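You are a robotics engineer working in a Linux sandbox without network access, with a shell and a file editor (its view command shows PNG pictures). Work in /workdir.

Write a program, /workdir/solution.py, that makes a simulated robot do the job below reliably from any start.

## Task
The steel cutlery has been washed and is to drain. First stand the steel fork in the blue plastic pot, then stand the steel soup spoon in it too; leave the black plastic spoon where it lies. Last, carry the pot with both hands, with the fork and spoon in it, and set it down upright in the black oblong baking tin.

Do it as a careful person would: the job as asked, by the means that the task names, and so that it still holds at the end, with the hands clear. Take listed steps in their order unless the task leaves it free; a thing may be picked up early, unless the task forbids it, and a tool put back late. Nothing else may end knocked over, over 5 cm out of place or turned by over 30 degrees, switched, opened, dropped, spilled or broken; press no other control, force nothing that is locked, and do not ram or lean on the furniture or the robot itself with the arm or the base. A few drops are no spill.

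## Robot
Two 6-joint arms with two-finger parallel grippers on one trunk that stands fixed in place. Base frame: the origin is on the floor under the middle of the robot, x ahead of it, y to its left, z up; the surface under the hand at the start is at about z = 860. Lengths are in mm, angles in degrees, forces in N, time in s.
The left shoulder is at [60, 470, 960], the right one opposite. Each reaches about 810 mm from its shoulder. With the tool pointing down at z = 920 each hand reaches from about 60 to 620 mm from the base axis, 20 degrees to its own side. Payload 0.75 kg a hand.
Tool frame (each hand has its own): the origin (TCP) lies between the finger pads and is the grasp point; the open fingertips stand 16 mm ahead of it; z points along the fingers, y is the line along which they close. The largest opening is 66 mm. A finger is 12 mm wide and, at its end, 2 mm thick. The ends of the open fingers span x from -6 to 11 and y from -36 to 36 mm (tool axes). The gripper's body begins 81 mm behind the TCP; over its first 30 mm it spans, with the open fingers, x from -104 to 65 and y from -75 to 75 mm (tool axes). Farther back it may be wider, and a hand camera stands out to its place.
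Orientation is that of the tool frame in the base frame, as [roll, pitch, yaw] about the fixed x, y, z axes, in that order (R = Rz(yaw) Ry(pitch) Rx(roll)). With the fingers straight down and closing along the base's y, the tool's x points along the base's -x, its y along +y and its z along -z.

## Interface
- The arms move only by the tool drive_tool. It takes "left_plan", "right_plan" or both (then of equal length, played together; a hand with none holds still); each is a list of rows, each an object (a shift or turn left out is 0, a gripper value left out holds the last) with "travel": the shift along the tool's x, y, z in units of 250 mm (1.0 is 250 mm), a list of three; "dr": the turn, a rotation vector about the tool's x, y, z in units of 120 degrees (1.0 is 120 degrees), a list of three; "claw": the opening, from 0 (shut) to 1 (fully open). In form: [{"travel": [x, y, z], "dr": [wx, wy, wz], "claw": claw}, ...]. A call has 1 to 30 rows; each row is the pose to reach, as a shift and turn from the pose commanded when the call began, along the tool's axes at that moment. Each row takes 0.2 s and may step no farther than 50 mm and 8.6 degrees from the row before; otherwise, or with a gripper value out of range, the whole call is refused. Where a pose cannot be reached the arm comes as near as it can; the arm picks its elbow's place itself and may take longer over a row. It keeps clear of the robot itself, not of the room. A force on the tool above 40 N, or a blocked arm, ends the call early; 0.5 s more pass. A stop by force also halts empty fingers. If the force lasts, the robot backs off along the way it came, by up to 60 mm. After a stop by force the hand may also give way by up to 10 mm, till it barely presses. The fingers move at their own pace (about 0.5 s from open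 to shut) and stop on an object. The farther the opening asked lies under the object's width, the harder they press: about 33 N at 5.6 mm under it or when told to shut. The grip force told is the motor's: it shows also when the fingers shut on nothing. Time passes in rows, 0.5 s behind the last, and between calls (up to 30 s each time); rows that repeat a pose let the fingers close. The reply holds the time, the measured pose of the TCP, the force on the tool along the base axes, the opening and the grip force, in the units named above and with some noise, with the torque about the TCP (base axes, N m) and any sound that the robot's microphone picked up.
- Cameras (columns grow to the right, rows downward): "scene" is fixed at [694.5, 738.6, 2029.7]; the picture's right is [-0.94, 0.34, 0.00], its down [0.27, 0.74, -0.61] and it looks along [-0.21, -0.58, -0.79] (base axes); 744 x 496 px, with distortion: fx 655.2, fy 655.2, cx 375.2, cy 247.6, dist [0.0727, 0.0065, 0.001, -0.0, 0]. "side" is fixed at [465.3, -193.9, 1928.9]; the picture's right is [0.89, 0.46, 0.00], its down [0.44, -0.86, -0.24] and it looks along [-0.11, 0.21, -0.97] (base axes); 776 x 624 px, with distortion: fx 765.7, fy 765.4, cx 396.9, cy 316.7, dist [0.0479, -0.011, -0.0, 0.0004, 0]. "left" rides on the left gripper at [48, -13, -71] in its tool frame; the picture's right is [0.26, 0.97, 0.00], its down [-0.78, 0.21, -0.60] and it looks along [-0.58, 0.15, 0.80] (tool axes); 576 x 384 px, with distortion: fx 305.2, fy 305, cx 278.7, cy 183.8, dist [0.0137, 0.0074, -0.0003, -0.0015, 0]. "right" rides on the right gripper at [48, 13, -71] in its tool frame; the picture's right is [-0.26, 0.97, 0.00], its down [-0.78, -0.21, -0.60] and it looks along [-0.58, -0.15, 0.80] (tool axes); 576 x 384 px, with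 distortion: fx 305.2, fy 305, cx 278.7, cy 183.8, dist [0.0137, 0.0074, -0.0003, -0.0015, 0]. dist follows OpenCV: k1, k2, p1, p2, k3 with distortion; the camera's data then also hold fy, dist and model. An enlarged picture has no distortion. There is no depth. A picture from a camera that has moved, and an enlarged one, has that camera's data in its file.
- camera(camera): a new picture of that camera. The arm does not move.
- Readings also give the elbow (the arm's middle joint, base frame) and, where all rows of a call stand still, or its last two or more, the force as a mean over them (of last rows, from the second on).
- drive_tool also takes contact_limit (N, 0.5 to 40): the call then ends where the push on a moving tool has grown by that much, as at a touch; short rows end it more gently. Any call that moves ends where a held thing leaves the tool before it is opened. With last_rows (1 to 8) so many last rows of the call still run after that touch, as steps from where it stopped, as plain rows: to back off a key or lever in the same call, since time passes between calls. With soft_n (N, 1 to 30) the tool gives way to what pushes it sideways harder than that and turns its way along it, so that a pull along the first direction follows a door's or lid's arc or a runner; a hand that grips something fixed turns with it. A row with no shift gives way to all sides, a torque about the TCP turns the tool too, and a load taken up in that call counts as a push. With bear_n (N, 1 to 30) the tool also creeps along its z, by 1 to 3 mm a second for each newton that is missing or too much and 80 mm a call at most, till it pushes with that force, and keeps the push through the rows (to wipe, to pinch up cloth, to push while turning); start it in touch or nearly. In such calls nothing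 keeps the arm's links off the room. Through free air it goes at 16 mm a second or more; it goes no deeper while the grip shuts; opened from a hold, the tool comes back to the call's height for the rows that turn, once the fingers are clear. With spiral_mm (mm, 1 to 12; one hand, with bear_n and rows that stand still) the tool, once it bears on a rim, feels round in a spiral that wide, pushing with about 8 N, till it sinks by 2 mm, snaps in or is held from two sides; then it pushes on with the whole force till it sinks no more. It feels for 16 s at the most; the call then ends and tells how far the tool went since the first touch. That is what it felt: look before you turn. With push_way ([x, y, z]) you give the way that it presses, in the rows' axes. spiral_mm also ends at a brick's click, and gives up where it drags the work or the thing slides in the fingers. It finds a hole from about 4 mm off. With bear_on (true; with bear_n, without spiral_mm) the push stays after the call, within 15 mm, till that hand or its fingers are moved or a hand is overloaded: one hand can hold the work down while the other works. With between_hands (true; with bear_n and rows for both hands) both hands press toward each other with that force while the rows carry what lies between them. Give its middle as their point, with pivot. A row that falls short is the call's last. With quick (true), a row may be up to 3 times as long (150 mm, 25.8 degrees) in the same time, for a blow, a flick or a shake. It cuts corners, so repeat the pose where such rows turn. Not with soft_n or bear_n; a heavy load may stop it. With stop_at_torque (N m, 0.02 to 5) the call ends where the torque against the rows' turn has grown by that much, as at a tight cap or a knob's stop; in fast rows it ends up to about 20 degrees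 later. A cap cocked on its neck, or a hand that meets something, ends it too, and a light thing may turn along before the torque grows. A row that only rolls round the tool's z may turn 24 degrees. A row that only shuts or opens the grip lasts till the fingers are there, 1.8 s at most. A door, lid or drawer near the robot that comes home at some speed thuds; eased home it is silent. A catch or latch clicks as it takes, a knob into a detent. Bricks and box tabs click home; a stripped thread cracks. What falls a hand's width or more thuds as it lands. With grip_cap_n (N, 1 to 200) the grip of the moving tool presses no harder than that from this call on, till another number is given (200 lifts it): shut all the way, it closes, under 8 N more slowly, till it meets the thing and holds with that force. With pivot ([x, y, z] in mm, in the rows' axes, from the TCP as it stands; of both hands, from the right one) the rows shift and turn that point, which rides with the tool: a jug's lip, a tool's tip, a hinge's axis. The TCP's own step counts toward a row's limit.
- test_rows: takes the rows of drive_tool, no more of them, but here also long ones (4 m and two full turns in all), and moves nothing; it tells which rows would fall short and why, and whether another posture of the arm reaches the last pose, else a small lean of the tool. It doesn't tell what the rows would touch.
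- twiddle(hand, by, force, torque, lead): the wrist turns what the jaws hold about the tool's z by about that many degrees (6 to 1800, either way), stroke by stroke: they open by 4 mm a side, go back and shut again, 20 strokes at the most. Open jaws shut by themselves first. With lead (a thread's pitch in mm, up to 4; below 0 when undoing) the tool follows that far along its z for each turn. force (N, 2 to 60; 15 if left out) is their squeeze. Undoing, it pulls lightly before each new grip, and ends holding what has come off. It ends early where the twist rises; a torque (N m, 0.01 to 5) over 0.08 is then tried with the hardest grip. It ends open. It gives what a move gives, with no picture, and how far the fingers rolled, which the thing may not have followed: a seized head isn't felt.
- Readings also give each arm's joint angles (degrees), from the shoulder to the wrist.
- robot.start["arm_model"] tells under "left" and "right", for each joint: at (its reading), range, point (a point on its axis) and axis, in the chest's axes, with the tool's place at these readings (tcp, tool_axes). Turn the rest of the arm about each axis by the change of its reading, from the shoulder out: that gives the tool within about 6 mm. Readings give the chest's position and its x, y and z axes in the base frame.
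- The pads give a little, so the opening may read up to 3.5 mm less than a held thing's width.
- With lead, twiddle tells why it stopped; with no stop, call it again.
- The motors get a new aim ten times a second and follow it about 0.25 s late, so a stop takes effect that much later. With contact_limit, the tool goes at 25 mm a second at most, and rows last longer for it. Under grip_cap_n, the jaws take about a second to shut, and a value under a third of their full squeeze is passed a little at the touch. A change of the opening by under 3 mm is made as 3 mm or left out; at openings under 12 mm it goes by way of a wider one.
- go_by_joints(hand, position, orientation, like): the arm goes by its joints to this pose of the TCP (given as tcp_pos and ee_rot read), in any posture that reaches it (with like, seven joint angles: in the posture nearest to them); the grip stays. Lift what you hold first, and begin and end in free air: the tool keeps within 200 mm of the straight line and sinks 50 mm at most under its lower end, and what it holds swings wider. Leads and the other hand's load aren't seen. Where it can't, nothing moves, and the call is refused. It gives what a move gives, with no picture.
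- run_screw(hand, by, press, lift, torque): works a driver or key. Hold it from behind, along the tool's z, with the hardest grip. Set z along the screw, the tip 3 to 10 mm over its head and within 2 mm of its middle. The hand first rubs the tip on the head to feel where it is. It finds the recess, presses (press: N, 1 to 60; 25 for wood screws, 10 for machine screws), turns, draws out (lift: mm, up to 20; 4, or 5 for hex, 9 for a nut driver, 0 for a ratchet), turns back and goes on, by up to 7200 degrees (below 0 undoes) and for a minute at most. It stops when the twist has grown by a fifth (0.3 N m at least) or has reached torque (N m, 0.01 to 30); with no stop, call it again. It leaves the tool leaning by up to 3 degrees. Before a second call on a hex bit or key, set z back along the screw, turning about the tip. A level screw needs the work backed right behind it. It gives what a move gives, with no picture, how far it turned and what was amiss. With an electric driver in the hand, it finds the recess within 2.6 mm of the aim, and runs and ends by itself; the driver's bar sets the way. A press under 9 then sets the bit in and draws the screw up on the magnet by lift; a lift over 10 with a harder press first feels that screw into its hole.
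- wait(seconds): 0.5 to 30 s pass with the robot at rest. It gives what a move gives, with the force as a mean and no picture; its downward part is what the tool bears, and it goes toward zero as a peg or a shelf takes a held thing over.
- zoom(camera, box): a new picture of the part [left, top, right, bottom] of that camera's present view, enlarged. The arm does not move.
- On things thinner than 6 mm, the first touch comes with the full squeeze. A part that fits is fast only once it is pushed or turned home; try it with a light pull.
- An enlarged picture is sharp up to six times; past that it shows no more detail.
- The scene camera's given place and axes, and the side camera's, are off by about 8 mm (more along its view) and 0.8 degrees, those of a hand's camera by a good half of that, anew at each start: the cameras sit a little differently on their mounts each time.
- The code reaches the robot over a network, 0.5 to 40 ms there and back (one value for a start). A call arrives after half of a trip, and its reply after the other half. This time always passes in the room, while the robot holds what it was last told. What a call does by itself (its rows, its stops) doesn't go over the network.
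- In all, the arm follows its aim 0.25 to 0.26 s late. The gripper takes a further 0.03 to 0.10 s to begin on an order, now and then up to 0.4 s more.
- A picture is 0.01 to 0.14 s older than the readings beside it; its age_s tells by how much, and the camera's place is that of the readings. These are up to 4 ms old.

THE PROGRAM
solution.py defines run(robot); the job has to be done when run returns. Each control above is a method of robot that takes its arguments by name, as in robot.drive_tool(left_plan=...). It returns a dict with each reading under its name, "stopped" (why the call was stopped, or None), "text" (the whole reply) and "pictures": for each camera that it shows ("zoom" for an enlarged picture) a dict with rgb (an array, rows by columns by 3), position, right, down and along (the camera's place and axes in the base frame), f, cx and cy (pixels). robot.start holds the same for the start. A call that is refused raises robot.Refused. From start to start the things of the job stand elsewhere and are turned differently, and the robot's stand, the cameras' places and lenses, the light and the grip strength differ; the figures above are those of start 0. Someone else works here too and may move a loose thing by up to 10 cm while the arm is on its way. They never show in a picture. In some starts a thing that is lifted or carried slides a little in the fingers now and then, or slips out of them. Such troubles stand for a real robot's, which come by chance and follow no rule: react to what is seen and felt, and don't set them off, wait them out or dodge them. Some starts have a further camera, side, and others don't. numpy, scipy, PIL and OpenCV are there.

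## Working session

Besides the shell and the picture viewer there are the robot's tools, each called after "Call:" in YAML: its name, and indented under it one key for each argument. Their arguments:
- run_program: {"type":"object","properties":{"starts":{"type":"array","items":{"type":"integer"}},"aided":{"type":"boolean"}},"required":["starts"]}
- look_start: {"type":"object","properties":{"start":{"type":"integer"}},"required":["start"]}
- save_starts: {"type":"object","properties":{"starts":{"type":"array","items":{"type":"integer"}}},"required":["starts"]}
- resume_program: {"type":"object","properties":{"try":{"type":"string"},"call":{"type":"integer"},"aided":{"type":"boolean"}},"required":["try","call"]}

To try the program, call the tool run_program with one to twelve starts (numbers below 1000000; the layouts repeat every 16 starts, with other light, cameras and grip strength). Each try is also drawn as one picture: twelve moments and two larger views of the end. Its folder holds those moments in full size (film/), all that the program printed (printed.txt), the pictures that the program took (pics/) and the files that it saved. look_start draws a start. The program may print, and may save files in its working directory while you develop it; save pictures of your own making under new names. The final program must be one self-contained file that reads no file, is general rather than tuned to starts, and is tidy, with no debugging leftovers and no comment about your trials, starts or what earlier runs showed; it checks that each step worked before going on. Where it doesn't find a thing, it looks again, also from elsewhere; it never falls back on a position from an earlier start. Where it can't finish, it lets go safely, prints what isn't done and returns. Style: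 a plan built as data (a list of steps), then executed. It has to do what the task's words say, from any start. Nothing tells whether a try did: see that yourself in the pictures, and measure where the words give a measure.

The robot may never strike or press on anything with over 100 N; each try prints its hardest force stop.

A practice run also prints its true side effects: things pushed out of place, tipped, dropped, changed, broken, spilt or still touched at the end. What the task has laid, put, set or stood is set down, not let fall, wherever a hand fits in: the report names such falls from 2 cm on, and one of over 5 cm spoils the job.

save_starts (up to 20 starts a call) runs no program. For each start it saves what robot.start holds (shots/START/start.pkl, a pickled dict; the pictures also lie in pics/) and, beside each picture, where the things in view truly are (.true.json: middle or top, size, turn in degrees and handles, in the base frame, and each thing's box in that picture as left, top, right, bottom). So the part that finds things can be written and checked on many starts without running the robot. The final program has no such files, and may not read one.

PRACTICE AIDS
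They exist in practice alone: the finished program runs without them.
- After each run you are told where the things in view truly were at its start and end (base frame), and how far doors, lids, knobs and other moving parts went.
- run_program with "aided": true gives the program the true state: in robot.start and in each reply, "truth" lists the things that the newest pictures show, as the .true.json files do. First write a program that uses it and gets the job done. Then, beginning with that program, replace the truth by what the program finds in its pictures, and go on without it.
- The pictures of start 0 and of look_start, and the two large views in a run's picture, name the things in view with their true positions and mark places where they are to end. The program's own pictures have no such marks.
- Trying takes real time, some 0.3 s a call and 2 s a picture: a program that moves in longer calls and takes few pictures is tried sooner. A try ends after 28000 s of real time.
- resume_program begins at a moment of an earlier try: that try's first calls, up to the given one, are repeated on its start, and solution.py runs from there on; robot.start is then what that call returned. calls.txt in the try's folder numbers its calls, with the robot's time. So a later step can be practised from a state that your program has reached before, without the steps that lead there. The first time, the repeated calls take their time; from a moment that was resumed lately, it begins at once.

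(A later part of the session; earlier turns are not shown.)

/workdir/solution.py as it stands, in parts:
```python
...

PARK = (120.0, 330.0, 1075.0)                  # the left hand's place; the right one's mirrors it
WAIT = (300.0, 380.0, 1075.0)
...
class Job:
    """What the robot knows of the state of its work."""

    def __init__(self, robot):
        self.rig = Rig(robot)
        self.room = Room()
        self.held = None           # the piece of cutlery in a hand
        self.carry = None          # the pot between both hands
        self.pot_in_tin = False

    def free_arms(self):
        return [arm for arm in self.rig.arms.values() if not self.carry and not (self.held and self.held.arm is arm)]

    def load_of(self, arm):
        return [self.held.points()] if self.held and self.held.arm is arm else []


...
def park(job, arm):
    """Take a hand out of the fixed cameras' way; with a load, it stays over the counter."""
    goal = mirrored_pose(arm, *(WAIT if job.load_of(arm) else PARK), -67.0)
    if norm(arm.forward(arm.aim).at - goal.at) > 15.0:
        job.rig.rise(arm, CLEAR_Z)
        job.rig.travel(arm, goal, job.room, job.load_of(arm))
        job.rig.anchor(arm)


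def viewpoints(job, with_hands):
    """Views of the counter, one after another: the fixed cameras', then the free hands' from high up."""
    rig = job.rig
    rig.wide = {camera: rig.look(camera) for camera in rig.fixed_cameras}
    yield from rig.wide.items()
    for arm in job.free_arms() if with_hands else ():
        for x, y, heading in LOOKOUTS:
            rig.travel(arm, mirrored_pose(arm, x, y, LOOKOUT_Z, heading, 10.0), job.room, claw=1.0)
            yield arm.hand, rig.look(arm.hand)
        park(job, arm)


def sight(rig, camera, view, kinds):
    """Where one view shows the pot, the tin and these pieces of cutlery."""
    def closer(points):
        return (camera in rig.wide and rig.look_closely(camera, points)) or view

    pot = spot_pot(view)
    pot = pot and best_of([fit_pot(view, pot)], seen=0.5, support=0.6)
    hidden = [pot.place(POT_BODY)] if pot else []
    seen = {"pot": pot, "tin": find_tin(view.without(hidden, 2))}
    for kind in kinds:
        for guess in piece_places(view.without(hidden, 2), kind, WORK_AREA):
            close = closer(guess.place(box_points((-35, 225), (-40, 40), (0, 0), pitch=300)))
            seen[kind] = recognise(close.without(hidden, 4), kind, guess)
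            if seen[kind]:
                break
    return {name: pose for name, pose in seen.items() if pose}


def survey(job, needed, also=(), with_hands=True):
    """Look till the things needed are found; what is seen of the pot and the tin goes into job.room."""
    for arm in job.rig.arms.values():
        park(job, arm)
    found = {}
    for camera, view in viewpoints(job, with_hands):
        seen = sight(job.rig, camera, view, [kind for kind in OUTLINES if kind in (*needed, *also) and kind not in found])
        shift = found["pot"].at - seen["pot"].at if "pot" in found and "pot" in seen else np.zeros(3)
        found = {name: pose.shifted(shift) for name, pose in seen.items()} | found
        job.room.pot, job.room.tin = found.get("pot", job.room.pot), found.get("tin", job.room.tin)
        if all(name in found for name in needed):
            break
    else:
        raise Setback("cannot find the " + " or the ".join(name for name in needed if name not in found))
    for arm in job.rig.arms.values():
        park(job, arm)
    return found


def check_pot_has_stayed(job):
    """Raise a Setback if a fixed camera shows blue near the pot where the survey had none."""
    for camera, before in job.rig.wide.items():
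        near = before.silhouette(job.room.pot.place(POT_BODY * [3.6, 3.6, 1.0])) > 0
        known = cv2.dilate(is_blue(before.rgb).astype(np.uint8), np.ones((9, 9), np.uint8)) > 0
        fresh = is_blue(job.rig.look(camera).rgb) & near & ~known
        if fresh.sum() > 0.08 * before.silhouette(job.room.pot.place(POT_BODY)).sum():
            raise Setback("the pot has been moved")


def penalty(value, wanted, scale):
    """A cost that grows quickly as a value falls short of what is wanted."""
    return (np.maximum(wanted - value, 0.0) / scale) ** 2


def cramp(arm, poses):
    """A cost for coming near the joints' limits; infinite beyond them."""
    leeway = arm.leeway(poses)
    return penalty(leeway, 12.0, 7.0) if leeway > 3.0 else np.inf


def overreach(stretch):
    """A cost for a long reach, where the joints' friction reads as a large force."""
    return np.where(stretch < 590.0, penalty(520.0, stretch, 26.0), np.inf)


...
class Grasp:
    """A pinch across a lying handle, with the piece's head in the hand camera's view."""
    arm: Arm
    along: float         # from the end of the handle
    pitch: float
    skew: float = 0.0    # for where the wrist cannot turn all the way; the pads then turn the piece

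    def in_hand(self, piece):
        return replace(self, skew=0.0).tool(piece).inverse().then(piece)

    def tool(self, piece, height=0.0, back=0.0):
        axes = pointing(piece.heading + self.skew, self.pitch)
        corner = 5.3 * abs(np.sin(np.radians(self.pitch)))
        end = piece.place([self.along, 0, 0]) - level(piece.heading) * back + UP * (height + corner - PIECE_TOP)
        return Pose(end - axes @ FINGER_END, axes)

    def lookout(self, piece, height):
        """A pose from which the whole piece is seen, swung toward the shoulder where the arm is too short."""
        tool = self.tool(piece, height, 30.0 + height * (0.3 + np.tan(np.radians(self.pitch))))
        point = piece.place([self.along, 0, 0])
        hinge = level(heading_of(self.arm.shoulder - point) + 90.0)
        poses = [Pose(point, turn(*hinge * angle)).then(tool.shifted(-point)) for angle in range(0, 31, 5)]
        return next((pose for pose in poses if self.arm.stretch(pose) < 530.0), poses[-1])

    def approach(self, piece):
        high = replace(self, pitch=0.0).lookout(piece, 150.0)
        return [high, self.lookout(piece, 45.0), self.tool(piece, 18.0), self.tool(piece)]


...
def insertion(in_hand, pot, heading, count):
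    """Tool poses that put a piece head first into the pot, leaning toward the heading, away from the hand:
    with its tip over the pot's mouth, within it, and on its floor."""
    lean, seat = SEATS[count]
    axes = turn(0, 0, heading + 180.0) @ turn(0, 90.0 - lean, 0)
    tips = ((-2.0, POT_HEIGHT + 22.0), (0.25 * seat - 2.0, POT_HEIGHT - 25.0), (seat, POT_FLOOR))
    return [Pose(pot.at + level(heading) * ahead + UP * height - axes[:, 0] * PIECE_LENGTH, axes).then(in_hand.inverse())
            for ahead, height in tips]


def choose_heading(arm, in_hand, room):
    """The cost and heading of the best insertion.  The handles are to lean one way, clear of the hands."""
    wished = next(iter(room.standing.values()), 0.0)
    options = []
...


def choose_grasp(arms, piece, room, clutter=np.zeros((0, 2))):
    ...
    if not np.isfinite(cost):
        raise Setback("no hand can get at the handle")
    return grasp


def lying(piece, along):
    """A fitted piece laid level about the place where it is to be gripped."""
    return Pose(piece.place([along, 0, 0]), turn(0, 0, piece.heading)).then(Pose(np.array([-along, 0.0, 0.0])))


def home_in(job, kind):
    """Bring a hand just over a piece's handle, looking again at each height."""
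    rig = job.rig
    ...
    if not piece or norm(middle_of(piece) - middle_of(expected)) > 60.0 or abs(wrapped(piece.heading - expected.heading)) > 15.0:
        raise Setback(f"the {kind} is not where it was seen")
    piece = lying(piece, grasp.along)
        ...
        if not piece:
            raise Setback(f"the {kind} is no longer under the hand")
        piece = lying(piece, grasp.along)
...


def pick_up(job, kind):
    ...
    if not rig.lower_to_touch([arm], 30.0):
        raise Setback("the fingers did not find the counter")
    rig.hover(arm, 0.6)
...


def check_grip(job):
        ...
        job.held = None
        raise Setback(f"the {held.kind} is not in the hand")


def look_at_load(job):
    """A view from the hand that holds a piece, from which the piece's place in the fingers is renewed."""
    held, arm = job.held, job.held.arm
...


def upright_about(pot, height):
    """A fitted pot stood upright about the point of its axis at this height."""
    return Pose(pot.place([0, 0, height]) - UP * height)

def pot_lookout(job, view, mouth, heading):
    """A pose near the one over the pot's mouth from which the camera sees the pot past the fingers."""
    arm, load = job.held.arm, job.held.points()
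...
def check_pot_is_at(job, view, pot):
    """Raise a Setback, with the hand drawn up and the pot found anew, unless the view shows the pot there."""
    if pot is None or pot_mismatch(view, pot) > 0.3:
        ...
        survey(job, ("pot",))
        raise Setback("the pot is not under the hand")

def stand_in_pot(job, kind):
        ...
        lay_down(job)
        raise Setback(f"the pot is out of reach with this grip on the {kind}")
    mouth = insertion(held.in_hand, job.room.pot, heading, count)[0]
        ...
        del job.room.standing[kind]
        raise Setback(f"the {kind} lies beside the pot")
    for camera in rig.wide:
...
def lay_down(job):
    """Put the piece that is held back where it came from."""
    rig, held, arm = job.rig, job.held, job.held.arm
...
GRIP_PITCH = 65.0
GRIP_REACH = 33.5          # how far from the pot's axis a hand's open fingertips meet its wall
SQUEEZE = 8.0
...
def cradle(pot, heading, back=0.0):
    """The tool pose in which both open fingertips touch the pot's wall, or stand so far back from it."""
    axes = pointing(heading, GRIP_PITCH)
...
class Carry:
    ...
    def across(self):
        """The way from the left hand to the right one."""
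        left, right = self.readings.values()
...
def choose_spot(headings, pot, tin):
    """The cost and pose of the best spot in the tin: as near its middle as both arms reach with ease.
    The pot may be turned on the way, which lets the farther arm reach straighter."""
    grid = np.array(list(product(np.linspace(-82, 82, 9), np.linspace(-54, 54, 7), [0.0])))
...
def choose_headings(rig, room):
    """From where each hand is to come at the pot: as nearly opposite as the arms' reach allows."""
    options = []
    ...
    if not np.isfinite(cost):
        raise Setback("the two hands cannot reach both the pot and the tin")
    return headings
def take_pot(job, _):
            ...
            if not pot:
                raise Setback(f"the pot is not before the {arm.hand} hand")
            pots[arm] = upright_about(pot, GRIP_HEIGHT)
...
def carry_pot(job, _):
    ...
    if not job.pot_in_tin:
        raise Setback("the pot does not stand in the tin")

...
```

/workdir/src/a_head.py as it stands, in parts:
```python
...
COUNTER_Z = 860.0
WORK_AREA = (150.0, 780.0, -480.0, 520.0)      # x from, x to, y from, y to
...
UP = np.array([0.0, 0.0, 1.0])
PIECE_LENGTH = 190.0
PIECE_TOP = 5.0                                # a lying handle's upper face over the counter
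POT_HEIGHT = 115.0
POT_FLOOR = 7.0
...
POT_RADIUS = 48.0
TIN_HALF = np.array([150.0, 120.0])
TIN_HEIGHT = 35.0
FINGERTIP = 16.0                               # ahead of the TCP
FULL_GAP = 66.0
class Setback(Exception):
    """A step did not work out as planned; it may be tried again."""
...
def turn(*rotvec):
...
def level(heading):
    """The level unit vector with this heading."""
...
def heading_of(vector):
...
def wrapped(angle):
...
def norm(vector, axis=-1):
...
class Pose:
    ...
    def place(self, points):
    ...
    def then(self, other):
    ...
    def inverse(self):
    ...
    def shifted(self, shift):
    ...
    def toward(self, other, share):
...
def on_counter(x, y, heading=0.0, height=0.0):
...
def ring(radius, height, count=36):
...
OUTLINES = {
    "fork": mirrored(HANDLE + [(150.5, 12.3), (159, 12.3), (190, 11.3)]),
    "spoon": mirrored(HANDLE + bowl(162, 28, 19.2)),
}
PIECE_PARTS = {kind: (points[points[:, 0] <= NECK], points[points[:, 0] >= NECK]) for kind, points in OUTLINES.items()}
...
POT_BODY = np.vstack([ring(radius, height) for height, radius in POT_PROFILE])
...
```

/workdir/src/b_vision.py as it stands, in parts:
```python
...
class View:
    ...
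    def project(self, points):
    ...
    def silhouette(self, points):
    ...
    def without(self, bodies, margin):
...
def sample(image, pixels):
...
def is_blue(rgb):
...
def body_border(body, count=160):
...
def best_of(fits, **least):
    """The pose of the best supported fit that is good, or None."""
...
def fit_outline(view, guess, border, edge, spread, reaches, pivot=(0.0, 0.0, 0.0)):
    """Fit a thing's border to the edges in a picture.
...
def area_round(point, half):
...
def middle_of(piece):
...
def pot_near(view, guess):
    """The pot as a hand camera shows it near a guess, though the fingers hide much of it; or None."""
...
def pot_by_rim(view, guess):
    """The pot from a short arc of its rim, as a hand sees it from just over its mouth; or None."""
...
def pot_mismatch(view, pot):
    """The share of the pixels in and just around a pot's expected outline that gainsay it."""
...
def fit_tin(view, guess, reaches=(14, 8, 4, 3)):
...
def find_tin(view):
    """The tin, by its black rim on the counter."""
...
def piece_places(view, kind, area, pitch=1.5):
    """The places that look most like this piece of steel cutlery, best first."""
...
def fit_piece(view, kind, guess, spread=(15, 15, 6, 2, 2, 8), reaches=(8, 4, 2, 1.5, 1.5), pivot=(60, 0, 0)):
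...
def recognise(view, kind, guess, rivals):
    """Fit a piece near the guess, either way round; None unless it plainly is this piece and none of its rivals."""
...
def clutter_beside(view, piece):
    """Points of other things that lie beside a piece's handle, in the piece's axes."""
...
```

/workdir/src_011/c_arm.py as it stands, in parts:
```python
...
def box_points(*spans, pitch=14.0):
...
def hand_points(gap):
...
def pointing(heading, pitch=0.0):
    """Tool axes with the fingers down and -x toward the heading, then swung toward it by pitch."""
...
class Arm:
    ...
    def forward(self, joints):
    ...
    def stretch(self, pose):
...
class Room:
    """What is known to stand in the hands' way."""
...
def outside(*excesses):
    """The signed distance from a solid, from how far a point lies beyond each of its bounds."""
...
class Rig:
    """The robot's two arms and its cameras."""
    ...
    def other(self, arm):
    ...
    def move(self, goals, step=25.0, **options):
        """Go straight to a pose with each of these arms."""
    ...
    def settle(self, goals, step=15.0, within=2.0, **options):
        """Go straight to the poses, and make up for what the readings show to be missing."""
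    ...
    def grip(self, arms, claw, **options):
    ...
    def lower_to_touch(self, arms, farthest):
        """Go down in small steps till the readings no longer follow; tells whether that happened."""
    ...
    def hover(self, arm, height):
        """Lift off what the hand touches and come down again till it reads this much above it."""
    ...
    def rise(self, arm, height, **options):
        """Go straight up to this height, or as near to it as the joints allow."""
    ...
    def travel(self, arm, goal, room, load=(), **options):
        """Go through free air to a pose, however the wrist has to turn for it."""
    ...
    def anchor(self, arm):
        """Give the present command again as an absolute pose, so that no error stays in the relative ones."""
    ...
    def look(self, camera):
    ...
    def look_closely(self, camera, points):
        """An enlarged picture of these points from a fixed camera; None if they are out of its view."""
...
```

```bash
cd /workdir && cat > src/d_job.py <<'EOF'


# ---------------------------------------------------------------- looking round

PARK = (120.0, 330.0, 1075.0)                  # the left hand's place; the right one's mirrors it
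WAIT = (300.0, 380.0, 1075.0)
LOOKOUTS = ((190.0, 200.0, 0.0), (190.0, 30.0, 0.0), (340.0, 120.0, 0.0), (200.0, 300.0, 35.0))   # x, y, heading
LOOKOUT_Z = 1150.0
CLEAR_Z = 1060.0


class Job:
    """What the robot knows of the state of its work."""

    def __init__(self, robot):
        self.rig = Rig(robot)
        self.room = Room()
        self.held = None           # the piece of cutlery in a hand
        self.carry = None          # the pot between both hands
        self.pot_in_tin = False
        self.vain_grasps = []      # those tried since a piece was last picked up

    def free_arms(self):
        return [arm for arm in self.rig.arms.values() if not self.carry and not self.load_of(arm)]

    def load_of(self, arm):
        return [self.held.points()] if self.held and self.held.arm is arm else []

    def rivals_of(self, kind):
        """The other pieces that may still lie on the counter."""
        return [other for other in OUTLINES if other != kind and other not in self.room.standing]


def mirrored_pose(arm, x, y, z, heading, pitch=0.0):
    return Pose(np.array([x, -arm.side * y, z]), pointing(-arm.side * heading, pitch))


def park(job, arm):
    """Take a hand out of the fixed cameras' way; with a load, it stays over the counter."""
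    goal = mirrored_pose(arm, *(WAIT if job.load_of(arm) else PARK), -67.0)
    if norm(arm.forward(arm.aim).at - goal.at) > 15.0:
        job.rig.rise(arm, CLEAR_Z)
        job.rig.travel(arm, goal, job.room, job.load_of(arm))
        job.rig.anchor(arm)


def viewpoints(job):
    """Views of the counter, one after another: the fixed cameras', then the free hands' from high up."""
    rig = job.rig
    rig.wide = {camera: rig.look(camera) for camera in rig.fixed_cameras}
    yield from rig.wide.items()
    for arm in job.free_arms():
        for x, y, heading in LOOKOUTS:
            rig.travel(arm, mirrored_pose(arm, x, y, LOOKOUT_Z, heading, 10.0), job.room, claw=1.0)
            yield arm.hand, rig.look(arm.hand)
        park(job, arm)


def sight(job, camera, view, kinds):
    """Where one view shows the pot, the tin and these pieces of cutlery."""
    pot = find_pot(view)
    hidden = [pot.place(POT_BODY)] if pot else []
    seen = {"pot": pot, "tin": find_tin(view.without(hidden, 2))}
    for kind in kinds:
        for guess in piece_places(view.without(hidden, 2), kind, WORK_AREA):
            surround = guess.place(box_points((-35, 225), (-40, 40), (0, 0), pitch=300))
            close = (camera in job.rig.wide and job.rig.look_closely(camera, surround)) or view
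            seen[kind] = recognise(close.without(hidden, 4), kind, guess, job.rivals_of(kind))
            if seen[kind]:
                break
    return {name: pose for name, pose in seen.items() if pose}


def survey(job, needed, sought=(), glanced=()):
    """Look from one viewpoint after another till the things needed and sought are found; those glanced for
    are only looked for meanwhile.  What is seen of the pot and the tin goes into job.room."""
    for arm in job.rig.arms.values():
        park(job, arm)
    found = {}
    for camera, view in viewpoints(job):
        kinds = [kind for kind in (*needed, *sought, *glanced) if kind in OUTLINES and kind not in found]
        seen = sight(job, camera, view, kinds)
        shift = found["pot"].at - seen["pot"].at if "pot" in found and "pot" in seen else np.zeros(3)
        found = {name: pose.shifted(shift) for name, pose in seen.items()} | found
        job.room.pot, job.room.tin = found.get("pot", job.room.pot), found.get("tin", job.room.tin)
        if all(name in found for name in (*needed, *sought)):
            break
    for arm in job.rig.arms.values():
        park(job, arm)
    missing = [name for name in needed if name not in found]
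    if missing:
        raise Setback("cannot find the " + " or the ".join(missing))
    return found


def check_pot_has_stayed(job):
    """Raise a Setback if a fixed camera shows blue near the pot where the survey had none."""
    for camera, before in job.rig.wide.items():
        near = before.silhouette(job.room.pot.place(POT_BODY * [3.6, 3.6, 1.0])) > 0
        known = cv2.dilate(is_blue(before.rgb).astype(np.uint8), np.ones((9, 9), np.uint8)) > 0
        fresh = is_blue(job.rig.look(camera).rgb) & near & ~known
        if fresh.sum() > 0.08 * before.silhouette(job.room.pot.place(POT_BODY)).sum():
            raise Setback("the pot has been moved")


def penalty(value, wanted, scale):
    """A cost that grows quickly as a value falls short of what is wanted."""
    return (np.maximum(wanted - value, 0.0) / scale) ** 2


def cramp(arm, poses):
    """A cost for coming near the joints' limits; infinite beyond them."""
    leeway = arm.leeway(poses)
    return penalty(leeway, 12.0, 7.0) if leeway > 3.0 else np.inf


def overreach(stretch):
    """A cost for a long reach, where the joints' friction reads as a large force."""
    return np.where(stretch < 590.0, penalty(520.0, stretch, 26.0), np.inf)


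def strain(arm, poses):
    return cramp(arm, poses) + overreach(max(arm.stretch(pose) for pose in poses))


def cheapest(options):
    """Of pairs of a cost and a choice, the one that costs least; the choice is None if none can be done."""
    cost, choice = min(options, key=lambda option: option[0], default=(np.inf, None))
    return cost, choice if np.isfinite(cost) else None


def swept(poses, points):
    """Where points on the tool pass on the straight ways from pose to pose."""
    return np.vstack([begin.toward(end, share).place(points) for begin, end in zip(poses, poses[1:])
                      for share in (0.25, 0.5, 0.75, 1.0)])


# ---------------------------------------------------------------- picking up the cutlery

PICK_GAP = 36.0
TOUCH_GAP = 27.0
HANDLE_GAPS = (2.0, 19.0)                      # what the opening reads with a handle between the fingers
FINGER_END = np.array([3.1, 0.0, FINGERTIP])


@dataclass
class Grasp:
    """A pinch across a lying handle, with the piece's head in the hand camera's view."""
    arm: Arm
    along: float         # from the end of the handle
    pitch: float
    skew: float = 0.0    # for where the wrist cannot turn all the way; the pads then turn the piece
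    slant: float = 1.0   # 1 to come from behind the handle, which shows its end better; 0 to come straight down

    def in_hand(self, piece):
        return replace(self, skew=0.0).tool(piece).inverse().then(piece)

    def tool(self, piece, height=0.0, back=0.0):
        axes = pointing(piece.heading + self.skew, self.pitch)
        corner = 5.3 * abs(np.sin(np.radians(self.pitch)))
        end = piece.place([self.along, 0, 0]) - level(piece.heading) * back + UP * (height + corner - PIECE_TOP)
        return Pose(end - axes @ FINGER_END, axes)

    def lookout(self, piece, height, pitch, slant):
        """A pose from which the whole piece is seen, swung toward the shoulder where the arm is too short."""
        back = slant * (30.0 + height * (0.3 + np.tan(np.radians(pitch))))
        tool = replace(self, pitch=pitch).tool(piece, height, back)
        point = piece.place([self.along, 0, 0])
        hinge = level(heading_of(self.arm.shoulder - point) + 90.0)
        poses = [Pose(point, turn(*hinge * angle)).then(tool.shifted(-point)) for angle in range(0, 31, 5)]
        return next((pose for pose in poses if self.arm.stretch(pose) < 530.0), poses[-1])

    def approach(self, piece):
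        """The poses of the three looks on the way down, and that of the pinch."""
        return [self.lookout(piece, 150.0, 0.0, 1.0), self.lookout(piece, 45.0, min(self.pitch, 10.0), self.slant),
                self.tool(piece, 18.0), self.tool(piece)]


@dataclass
class Held:
    kind: str
    arm: Arm
    came_from: Pose
    in_hand: Pose

    def points(self):
        return self.in_hand.place(box_points((0, PIECE_LENGTH), (-15, 15), (0, 0), pitch=20))


def choose_grasp(arms, piece, room, vain, clutter=np.zeros((0, 2))):
    """The grasp that keeps best clear of other things, lets the hand go on into the pot and is unlike vain ones."""
    options, hand = [], hand_points(PICK_GAP)
    for arm, along, pitch, skew, slant in product(arms, range(28, 57, 7), range(-20, 41, 10), (0, -11, 11), (1, 0)):
        grasp = Grasp(arm, along, pitch, skew, slant)
        beside = outside(np.abs(clutter[:, 0] - along) - 7.0, np.abs(clutter[:, 1]) - PICK_GAP / 2 - 5.0)
        cost = abs(along - 42) / 20 + abs(pitch - 10) / 15 + penalty(pitch, 0, 15) + abs(skew) / 4 + (1 - slant) / 2
        cost += sum((other.arm is arm) * 15 / (15 + abs(other.pitch - pitch)) for other in vain)
        options.append((cost + penalty(beside.min(initial=99.0), 7.0, 7.0), grasp))
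    least, best = np.inf, None
    for cost, grasp in sorted(options, key=lambda option: option[0]):
        if cost >= least:
            break
        poses = grasp.approach(piece)
        cost += strain(grasp.arm, poses)
        if cost < least:
            clearance = room.clearance(swept(poses, hand)).min()
            cost += penalty(clearance, 24.0, 7.5) if clearance > 3.0 else np.inf
        if cost < least:
            cost += choose_heading(grasp.arm, grasp.in_hand(piece), room)[0]
        least, best = cheapest([(least, best), (cost, grasp)])
    if not best:
        raise Setback("no hand can get at the handle")
    return best


def lying(piece, along):
    """A fitted piece laid level about the place where it is to be gripped."""
    return Pose(piece.place([along, 0, 0]), turn(0, 0, piece.heading)).then(Pose(np.array([-along, 0.0, 0.0])))


def is_about_at(piece, expected):
    return norm(middle_of(piece) - middle_of(expected)) < 60.0 and abs(wrapped(piece.heading - expected.heading)) < 15.0


def home_in(job, kind):
    """Bring a hand just over a piece's handle, looking again at each height."""
    rig, vain = job.rig, list(job.vain_grasps)
    expected = survey(job, ("pot", kind))[kind]
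    grasp = choose_grasp(rig.arms.values(), expected, job.room, vain)
    job.vain_grasps.append(grasp)
    arm = grasp.arm
    rig.travel(arm, grasp.approach(expected)[0], job.room, claw=1.0)
    view = rig.look(arm.hand)
    places = piece_places(view, kind, area_round(middle_of(expected), 170.0))
    pieces = (recognise(view, kind, guess, job.rivals_of(kind)) for guess in places)
    piece = next((piece for piece in pieces if piece and is_about_at(piece, expected)), None)
    if not piece:
        raise Setback(f"the {kind} is not where it was seen")
    piece = lying(piece, grasp.along)
    grasp = choose_grasp([arm], piece, job.room.shifted(piece.at - expected.at), vain, clutter_beside(view, piece))
    for stage, spread in ((1, (15, 15, 8, 2, 3, 5)), (2, (2, 8, 2, 2, 3, 3))):
        check_pot_has_stayed(job)
        rig.settle({arm: grasp.approach(piece)[stage]}, claw=PICK_GAP / FULL_GAP)
        view = rig.look(arm.hand)
        fits = [fit_piece(view, kind, piece.then(Pose(np.array([x, y, 0.0]))), spread)
                for x, y in product((0.0, -spread[0], spread[0]), (0.0, -10.0, 10.0))]
        piece = best_of(fits, seen=0.4, support=0.68)
        if not piece:
            raise Setback(f"the {kind} is no longer under the hand")
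        piece = lying(piece, grasp.along)
    return grasp, piece


def pick_up(job, kind):
    rig = job.rig
    grasp, piece = home_in(job, kind)
    arm = grasp.arm
    missing = arm.forward(arm.aim).at - arm.pose.at
    rig.move({arm: grasp.tool(piece, 8.0).shifted(missing)}, step=5.0, claw=TOUCH_GAP / FULL_GAP)
    if not rig.lower_to_touch([arm], 30.0):
        raise Setback("the fingers did not find the counter")
    rig.hover(arm, 0.6)
    job.held = Held(kind, arm, arm.pose.then(grasp.in_hand(piece)), grasp.in_hand(piece))
    rig.grip([arm], 0.0)
    check_grip(job)
    job.vain_grasps.clear()
    rig.move({arm: arm.forward(arm.aim).shifted(70.0 * UP)}, step=12.0)
    check_grip(job)


def check_grip(job):
    """Raise a Setback if the fingers have shut on nothing.  A piece lost over the pot may stand in it."""
    held, arm = job.held, job.held.arm
    if arm.gap > HANDLE_GAPS[1]:
        job.rig.grip([arm], 0.0)
    if arm.gap < HANDLE_GAPS[0]:
        job.held = None
        head = arm.pose.then(held.in_hand).place([PIECE_LENGTH, 0, 0])
        if norm((head - job.room.pot.at)[:2]) < 2.0 * POT_RADIUS and arm.pose.at[2] > COUNTER_Z + POT_HEIGHT:
            job.rig.rise(arm, LOOKOUT_Z, step=12.0)
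            note_standing(job, held.kind, heading_of(arm.pose.axes[:, 2]), sought=[held.kind])
        raise Setback(f"the {held.kind} is not in the hand")


def lay_down(job):
    """Put the piece that is held back where it came from."""
    rig, held, arm = job.rig, job.held, job.held.arm
    tool = held.came_from.then(held.in_hand.inverse())
    rig.rise(arm, CLEAR_Z)
    rig.travel(arm, tool.shifted(150.0 * UP), job.room, [held.points()])
    rig.settle({arm: tool.shifted(25.0 * UP)})
    rig.lower_to_touch([arm], 45.0)
    rig.grip([arm], PICK_GAP / FULL_GAP)
    job.held = None


# ---------------------------------------------------------------- standing the cutlery in the pot

SEATS = ((16.0, 0.0), (20.0, -24.0))           # for the first and second piece: its lean, and its tip's place


def insertion(in_hand, pot, heading, count):
    """Tool poses that put a piece head first into the pot, leaning toward the heading, away from the hand:
    with its tip over the pot's mouth, within it, and on its floor."""
    lean, seat = SEATS[count]
    axes = turn(0, 0, heading + 180.0) @ turn(0, 90.0 - lean, 0)
    places = ((-2.0, POT_HEIGHT + 22.0), (0.25 * seat - 2.0, POT_HEIGHT - 25.0), (seat, POT_FLOOR))
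    tips = [pot.at + level(heading) * ahead + UP * height for ahead, height in places]
    return [Pose(tip - axes[:, 0] * PIECE_LENGTH, axes).then(in_hand.inverse()) for tip in tips]


def choose_heading(arm, in_hand, room):
    """The cost and heading of the best insertion.  The handles are to lean one way, clear of the hands."""
    wished = next(iter(room.standing.values()), 0.0)
    options, points = [], hand_points(PICK_GAP)
    for heading in range(-90, 91, 15):
        poses = insertion(in_hand, room.pot, heading, len(room.standing))
        cost = abs(wrapped(heading - wished)) / 25 + strain(arm, poses)
        if np.isfinite(cost):
            hand = poses[-1].place(points)
            clearance = min(replace(room, standing={}).clearance(hand).min(), hand[:, 2].min() - COUNTER_Z)
            options.append((cost + penalty(clearance, 16.0, 5.0), heading))
    return cheapest(options)


def look_at_load(job):
    """A view from the hand that holds a piece, from which the piece's place in the fingers is renewed."""
    held, arm = job.held, job.held.arm
    check_grip(job)
    view = job.rig.look(arm.hand)
    pinch = held.in_hand.inverse().place(FINGER_END) * [1, 0, 0]
    fits = [fit_piece(view, held.kind, arm.pose.then(held.in_hand).then(Pose(np.array([slide, 0.0, 0.0]))),
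                      (8, 1, 1, 3, 5, 2), (5, 3, 2, 1.5), pinch) for slide in (0.0, -12.0, 12.0)]
    piece = best_of(fits, seen=0.25, support=0.55)
    if piece:
        held.in_hand = arm.pose.inverse().then(piece)
    return view.without([arm.pose.then(held.in_hand).place(part) for part in PIECE_PARTS[held.kind]], 4)


def upright_about(pot, height):
    """A fitted pot stood upright about the point of its axis at this height."""
    return Pose(pot.place([0, 0, height]) - UP * height)


def pot_lookout(job, view, mouth, heading):
    """A pose near the one over the pot's mouth from which the camera sees the pot past the fingers."""
    arm = job.held.arm
    body = np.vstack([job.held.points(), hand_points(arm.gap)])
    marks = job.room.pot.place(np.vstack([ring(POT_RADIUS + 28.0, POT_HEIGHT, 48), POT_BODY[::4]]))
    options = []
    for dip, back, aside, up in product(range(0, 76, 15), range(0, 151, 50), range(-120, 121, 30), (25, 60)):
        shift = level(heading + 90.0) * aside - level(heading) * back + UP * up
        pose = Pose(mouth.at + shift, mouth.axes @ turn(0, -dip, 0))
        seen = sample(view.clear, view.project(arm.pose.then(pose.inverse()).place(marks))[None]).mean()
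        if seen > 0.25:
            cost = norm(shift) / 600 + dip / 300 - seen + strain(arm, [pose, pose.toward(mouth, 0.5), mouth]) / 20
            options.append((cost, pose))
    for cost, pose in sorted(options, key=lambda option: option[0]):
        clearances = (job.room.clearance(points).min() for points in
                      (pose.place(body), swept([pose, pose.toward(mouth, 0.7)], body)))
        if np.isfinite(cost) and all(gap > least for gap, least in zip(clearances, (25.0, 12.0))):
            return pose
    return mouth.shifted(40.0 * UP - 30.0 * level(heading))


def check_pot_is_at(job, view, pot):
    """Raise a Setback, with the hand drawn up and the pot found anew, unless the view shows the pot there."""
    if pot is None or pot_mismatch(view, pot) > 0.3:
        job.rig.rise(job.held.arm, LOOKOUT_Z + 20.0, step=12.0)
        survey(job, ("pot",))
        raise Setback("the pot is not under the hand")


def note_standing(job, kind, heading, **looks):
    """Count a piece that has left the hand at the pot as standing in it, unless it is seen lying."""
    job.room.standing[kind] = heading
    if kind in survey(job, ("pot",), **looks):
        del job.room.standing[kind]
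        raise Setback(f"the {kind} lies beside the pot")


def stand_in_pot(job, kind):
    rig, held, arm, count = job.rig, job.held, job.held.arm, len(job.room.standing)
    rig.grip([arm], 0.0)
    check_grip(job)
    head_z = arm.pose.then(held.in_hand).place([PIECE_LENGTH, 0, 0])[2]
    rig.rise(arm, max(CLEAR_Z, arm.pose.at[2] + COUNTER_Z + POT_HEIGHT + 30.0 - head_z))
    view = look_at_load(job)
    heading = choose_heading(arm, held.in_hand, job.room)[1]
    if heading is None:
        lay_down(job)
        raise Setback(f"the pot is out of reach with this grip on the {kind}")
    mouth = insertion(held.in_hand, job.room.pot, heading, count)[0]
    rig.travel(arm, pot_lookout(job, view, mouth, heading), job.room, [held.points()])
    view = look_at_load(job)
    pot = pot_near(view, job.room.pot)
    check_pot_is_at(job, view, pot)
    pot = upright_about(pot, POT_HEIGHT)
    for stage, step in ((0, 20.0), (1, 10.0)):
        rig.settle({arm: insertion(held.in_hand, pot, heading, count)[stage]}, step=step, within=4.0)
        view = look_at_load(job)
        pot = upright_about(pot_by_rim(view, pot) or pot, POT_HEIGHT)
        check_pot_is_at(job, view, pot)
    missing = arm.forward(arm.aim).at - arm.pose.at
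    rig.move({arm: insertion(held.in_hand, pot, heading, count)[2].shifted(missing + 12.0 * UP)}, step=10.0)
    check_grip(job)
    rig.lower_to_touch([arm], 42.0)
    check_pot_is_at(job, look_at_load(job), pot)
    rig.grip([arm], PICK_GAP / FULL_GAP)
    job.held, job.room.standing[kind] = None, heading
    rig.move({arm: arm.forward(arm.aim).shifted(45.0 * UP - 40.0 * level(heading))}, step=12.0, claw=1.0)
    rig.move({arm: arm.forward(arm.aim).shifted(70.0 * UP)})
    note_standing(job, kind, heading, glanced=[kind])


# ---------------------------------------------------------------- carrying the pot

GRIP_HEIGHT = 84.0
GRIP_PITCH = 65.0
GRIP_REACH = 33.5          # how far from the pot's axis a hand's open fingertips meet its wall
GRIP_GAP = 62.0
SQUEEZE = 6.5
LIFT = TIN_HEIGHT + 25.0
STAND_OFF = 70.0
SPOT_RANGE = np.array([82.0, 54.0])            # how far from the tin's middle the pot may be set down


def cradle(pot, heading, back=0.0):
    """The tool pose in which both open fingertips touch the pot's wall, or stand so far back from it."""
    axes = pointing(heading, GRIP_PITCH)
    return pot.then(Pose(UP * GRIP_HEIGHT - level(heading) * (GRIP_REACH + back) - axes @ FINGER_END, axes))


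@dataclass
class Carry:
    """The pot pressed between the fingertips of the two hands."""
    headings: dict       # from where each hand presses, in the pot's axes
    aims: dict           # the tool poses aimed at, in the pot's axes
    stood: dict          # the standing pot as each hand's camera showed it
    tins: dict           # the tin as each fixed camera showed it
    origin: Pose         # where the pot was taken, by the fixed cameras
    pot: Pose            # where it is meant to be, by the fixed cameras

    @property
    def offset(self):
        """From a place by the fixed cameras to the same place by the arms' readings."""
        return np.mean([pot.place(UP * GRIP_HEIGHT) for pot in self.stood.values()], 0) - self.origin.place(
            UP * GRIP_HEIGHT)

    @property
    def across(self):
        """The way from the left hand to the right one."""
        left, right = self.headings.values()
        return self.pot.axes @ level(heading_of(level(left) - level(right)))

    def goals(self):
        return {arm: self.pot.shifted(self.offset).then(aim) for arm, aim in self.aims.items()}

    def trim(self, arm, shift):
        self.aims[arm] = self.aims[arm].shifted(np.clip(shift, -7.0, 7.0) @ self.pot.axes)

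    def squeeze(self, force):
        for arm in self.headings:
            arm.push = -arm.side * force * self.across

    def relax(self):
        """Let the aims follow the hands where the pot holds them apart, so that only the squeeze bears on it."""
        left, right = (arm.pose.at - goal.at for arm, goal in self.goals().items())
        for arm in self.headings:
            self.trim(arm, 0.35 * arm.side * (right - left) * [1, 1, 0])


def choose_spot(headings, pot, tin):
    """The cost and pose of the best spot in the tin: as near its middle as both arms reach with ease.
    The pot may be turned on the way, which lets the farther arm reach straighter."""
    grid = np.array(list(product(np.linspace(-1, 1, 9), np.linspace(-1, 1, 7))))
    places = tin.place(np.pad(grid * SPOT_RANGE, ((0, 0), (0, 1)))) * [1, 1, 0] + UP * COUNTER_Z
    begin, options = on_counter(*pot.at[:2], pot.heading), []
    for twist in (-30.0, -15.0, 0.0, 15.0, 30.0):
        costs = norm(grid) ** 2 + abs(twist) / 40
        for arm, heading in headings.items():
            tool = cradle(Pose(LIFT * UP), heading + twist)
            costs += overreach(arm.stretch(Pose(tool.at + places, tool.axes)))
        spot = Pose(places[costs.argmin()], turn(0, 0, twist))
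        way = [begin.toward(spot, share).shifted(LIFT * UP) for share in np.linspace(0, 1, 6)] + [spot]
        cramps = (cramp(arm, [cradle(pose, heading) for pose in way] + [cradle(spot, heading, 40.0)])
                  for arm, heading in headings.items())
        options.append((costs.min() + sum(cramps), spot))
    return cheapest(options)


def choose_headings(rig, room):
    """From where each hand is to come at the pot: as nearly opposite as the arms' reach allows."""
    options = []
    for left, right in product(range(-110, -39, 10), range(40, 111, 10)):
        headings = dict(zip(rig.arms.values(), (left, right)))
        cost = ((180 - right + left) / 36) ** 2 if 130 <= right - left <= 180 else np.inf
        for arm, heading in headings.items():
            back = cradle(room.pot, heading, STAND_OFF)
            cost += strain(arm, [back.shifted(110.0 * UP), back.shifted(55.0 * UP), back, cradle(room.pot, heading)])
        if np.isfinite(cost):
            options.append((cost + choose_spot(headings, room.pot, room.tin)[0], headings))
    headings = cheapest(options)[1]
    if not headings:
        raise Setback("the two hands cannot reach both the pot and the tin")
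    return headings


def pot_in_cradle(rig, arm, back=0.0):
    """The pot as a hand's camera shows it at the fingertips, or so far before them; or None."""
    view, expected = rig.look(arm.hand), arm.pose.then(cradle(Pose(np.zeros(3)), 0.0, back).inverse())
    fits = [fit_outline(view, expected.shifted(UP * z), body_border(POT_BODY), pot_edge, (5, 5, 8, 8, 8, 0.01),
                        (12, 8, 5, 3, 2, 1.5), (0, 0, GRIP_HEIGHT)) for z in (0.0, -12.0)]
    return best_of(fits, seen=0.25, support=0.55)


def take_pot(job, _):
    rig = job.rig
    survey(job, ("pot", "tin"))
    headings = choose_headings(rig, job.room)
    pots = dict.fromkeys(headings, job.room.pot)
    for arm, heading in headings.items():
        rig.travel(arm, cradle(pots[arm], heading, STAND_OFF).shifted(110.0 * UP), job.room, claw=1.0)
    for back in (STAND_OFF, 30.0):
        check_pot_has_stayed(job)
        rig.settle({arm: cradle(pots[arm], heading, back) for arm, heading in headings.items()})
        for arm in headings:
            pot = pot_near(rig.look(arm.hand), pots[arm])
            if not pot:
                raise Setback(f"the pot is not before the {arm.hand} hand")
            pots[arm] = upright_about(pot, GRIP_HEIGHT)
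    rig.settle({arm: cradle(pots[arm], heading, 8.0) for arm, heading in headings.items()}, step=8.0)
    stood = {arm: pot_in_cradle(rig, arm, 8.0) for arm in headings}
    if not all(stood.values()):
        back_away(rig, headings)
        raise Setback("the pot is not between the hands")
    tins = {camera: find_tin(view.without([job.room.pot.place(POT_BODY)], 4)) for camera, view in rig.wide.items()}
    job.carry = carry = Carry(headings, {}, stood, tins, job.room.pot, job.room.pot)
    for arm, heading in headings.items():
        carry.aims[arm] = arm.forward(arm.aim).shifted(level(heading) * 8.0 - carry.pot.at - carry.offset)
    for share in (0.0, 0.5, 1.0, 1.0):
        carry.squeeze(share * SQUEEZE)
        rig.move(carry.goals(), step=3.0)
        carry.relax()
    rig.grip(headings, GRIP_GAP / FULL_GAP)


def back_away(rig, headings):
    for arm in headings:
        arm.push = np.zeros(3)
    rig.grip(headings, 1.0)
    rig.move({arm: arm.forward(arm.aim).shifted(8.0 * UP - 45.0 * level(heading_of(arm.pose.axes[:, 2])))
              for arm in headings}, step=8.0)


def let_go_of_pot(job):
    headings, job.room.pot = job.carry.headings, on_counter(*job.carry.pot.at[:2])
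    job.carry = None
    back_away(job.rig, headings)


def steady_pot(job):
    """Look at the pot from both hands, and trim their aims so that it hangs upright where it is meant to."""
    carry = job.carry
    pots = {arm: pot for arm in carry.headings if (pot := pot_in_cradle(job.rig, arm))}
    if not pots:
        let_go_of_pot(job)
        raise Setback("the pot is no longer between the hands")
    leans = [pot.axes[:, 2] - carry.pot.axes @ carry.stood[arm].axes[:, 2] for arm, pot in pots.items()]
    moves = [pot.place(UP * GRIP_HEIGHT) - carry.stood[arm].place(UP * GRIP_HEIGHT) for arm, pot in pots.items()]
    miss = carry.pot.at - carry.origin.at - np.mean(moves, 0)
    lean = np.mean(leans, 0) @ carry.across
    carry.relax()
    for arm in carry.headings:
        carry.trim(arm, 0.5 * miss + 0.6 * arm.side * GRIP_REACH * lean * UP)


def shift_pot(job, goal, stride):
    """Carry the pot to a pose in short moves."""
    carry, begin = job.carry, job.carry.pot
    count = int(max(norm(goal.at - begin.at) / stride, abs(goal.heading - begin.heading) / 6.0)) + 1
    for share in np.linspace(0, 1, count + 1)[1:]:
        carry.pot = begin.toward(goal, share)
        carry.squeeze(SQUEEZE)
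        job.rig.move(carry.goals(), step=stride / 3, hold=0)
        steady_pot(job)


def raised(pot, height):
    return on_counter(*pot.at[:2], pot.heading, height)


def check_tin_has_stayed(job):
    """Raise a Setback, with its new place noted, if a fixed camera shows the tin elsewhere past the arms."""
    carry = job.carry
    bodies = [body for arm in carry.headings for body in arm.bodies()] + [carry.pot.place(POT_BODY)]
    for camera, before in carry.tins.items():
        view = job.rig.look(camera).without(bodies, 6)
        tin = before and (best_of([fit_tin(view, before, (8, 4, 3))], seen=0.25, support=0.82) or find_tin(view))
        if tin:
            twist = wrapped(2 * (tin.heading - before.heading)) / 2
            if norm(tin.at - before.at) < 12.0 and abs(twist) < 6.0:
                return
            job.room.tin = Pose(job.room.tin.at + tin.at - before.at, turn(0, 0, job.room.tin.heading + twist))
            carry.tins = {camera: tin}
            raise Setback("the tin has been moved")


def set_pot_down(job):
    carry = job.carry
    shift_pot(job, raised(carry.pot, min(carry.pot.at[2] - COUNTER_Z, 15.0)), 12.0)
    try:
        job.rig.lower_to_touch(carry.headings, 36.0)
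    finally:
        let_go_of_pot(job)


def put_pot_back(job):
    shift_pot(job, raised(job.carry.pot, LIFT), 12.0)
    shift_pot(job, raised(job.carry.origin, LIFT), 28.0)
    set_pot_down(job)


def carry_pot(job, _):
    carry = job.carry
    spot = choose_spot(carry.headings, carry.pot, job.room.tin)[1]
    if not spot:
        put_pot_back(job)
        raise Setback("the tin is out of reach with this hold on the pot")
    if norm((spot.at - carry.pot.at)[:2]) > 1.0:
        shift_pot(job, raised(carry.pot, LIFT), 12.0)
        shift_pot(job, raised(spot, LIFT), 28.0)
    for height in (TIN_HEIGHT + 3.0, 15.0):
        check_tin_has_stayed(job)
        shift_pot(job, raised(spot, height), 12.0)
    check_tin_has_stayed(job)
    set_pot_down(job)


def look_over(job, _):
    found = survey(job, ("pot", "tin"))
    job.pot_in_tin = bool(np.all(np.abs(found["tin"].inverse().place(found["pot"].at)[:2]) < TIN_HALF - 30.0))
    job.pot_set_down = job.pot_in_tin
    if not job.pot_in_tin:
        raise Setback("the pot does not stand in the tin")
EOF
```

```text
(no output)
```

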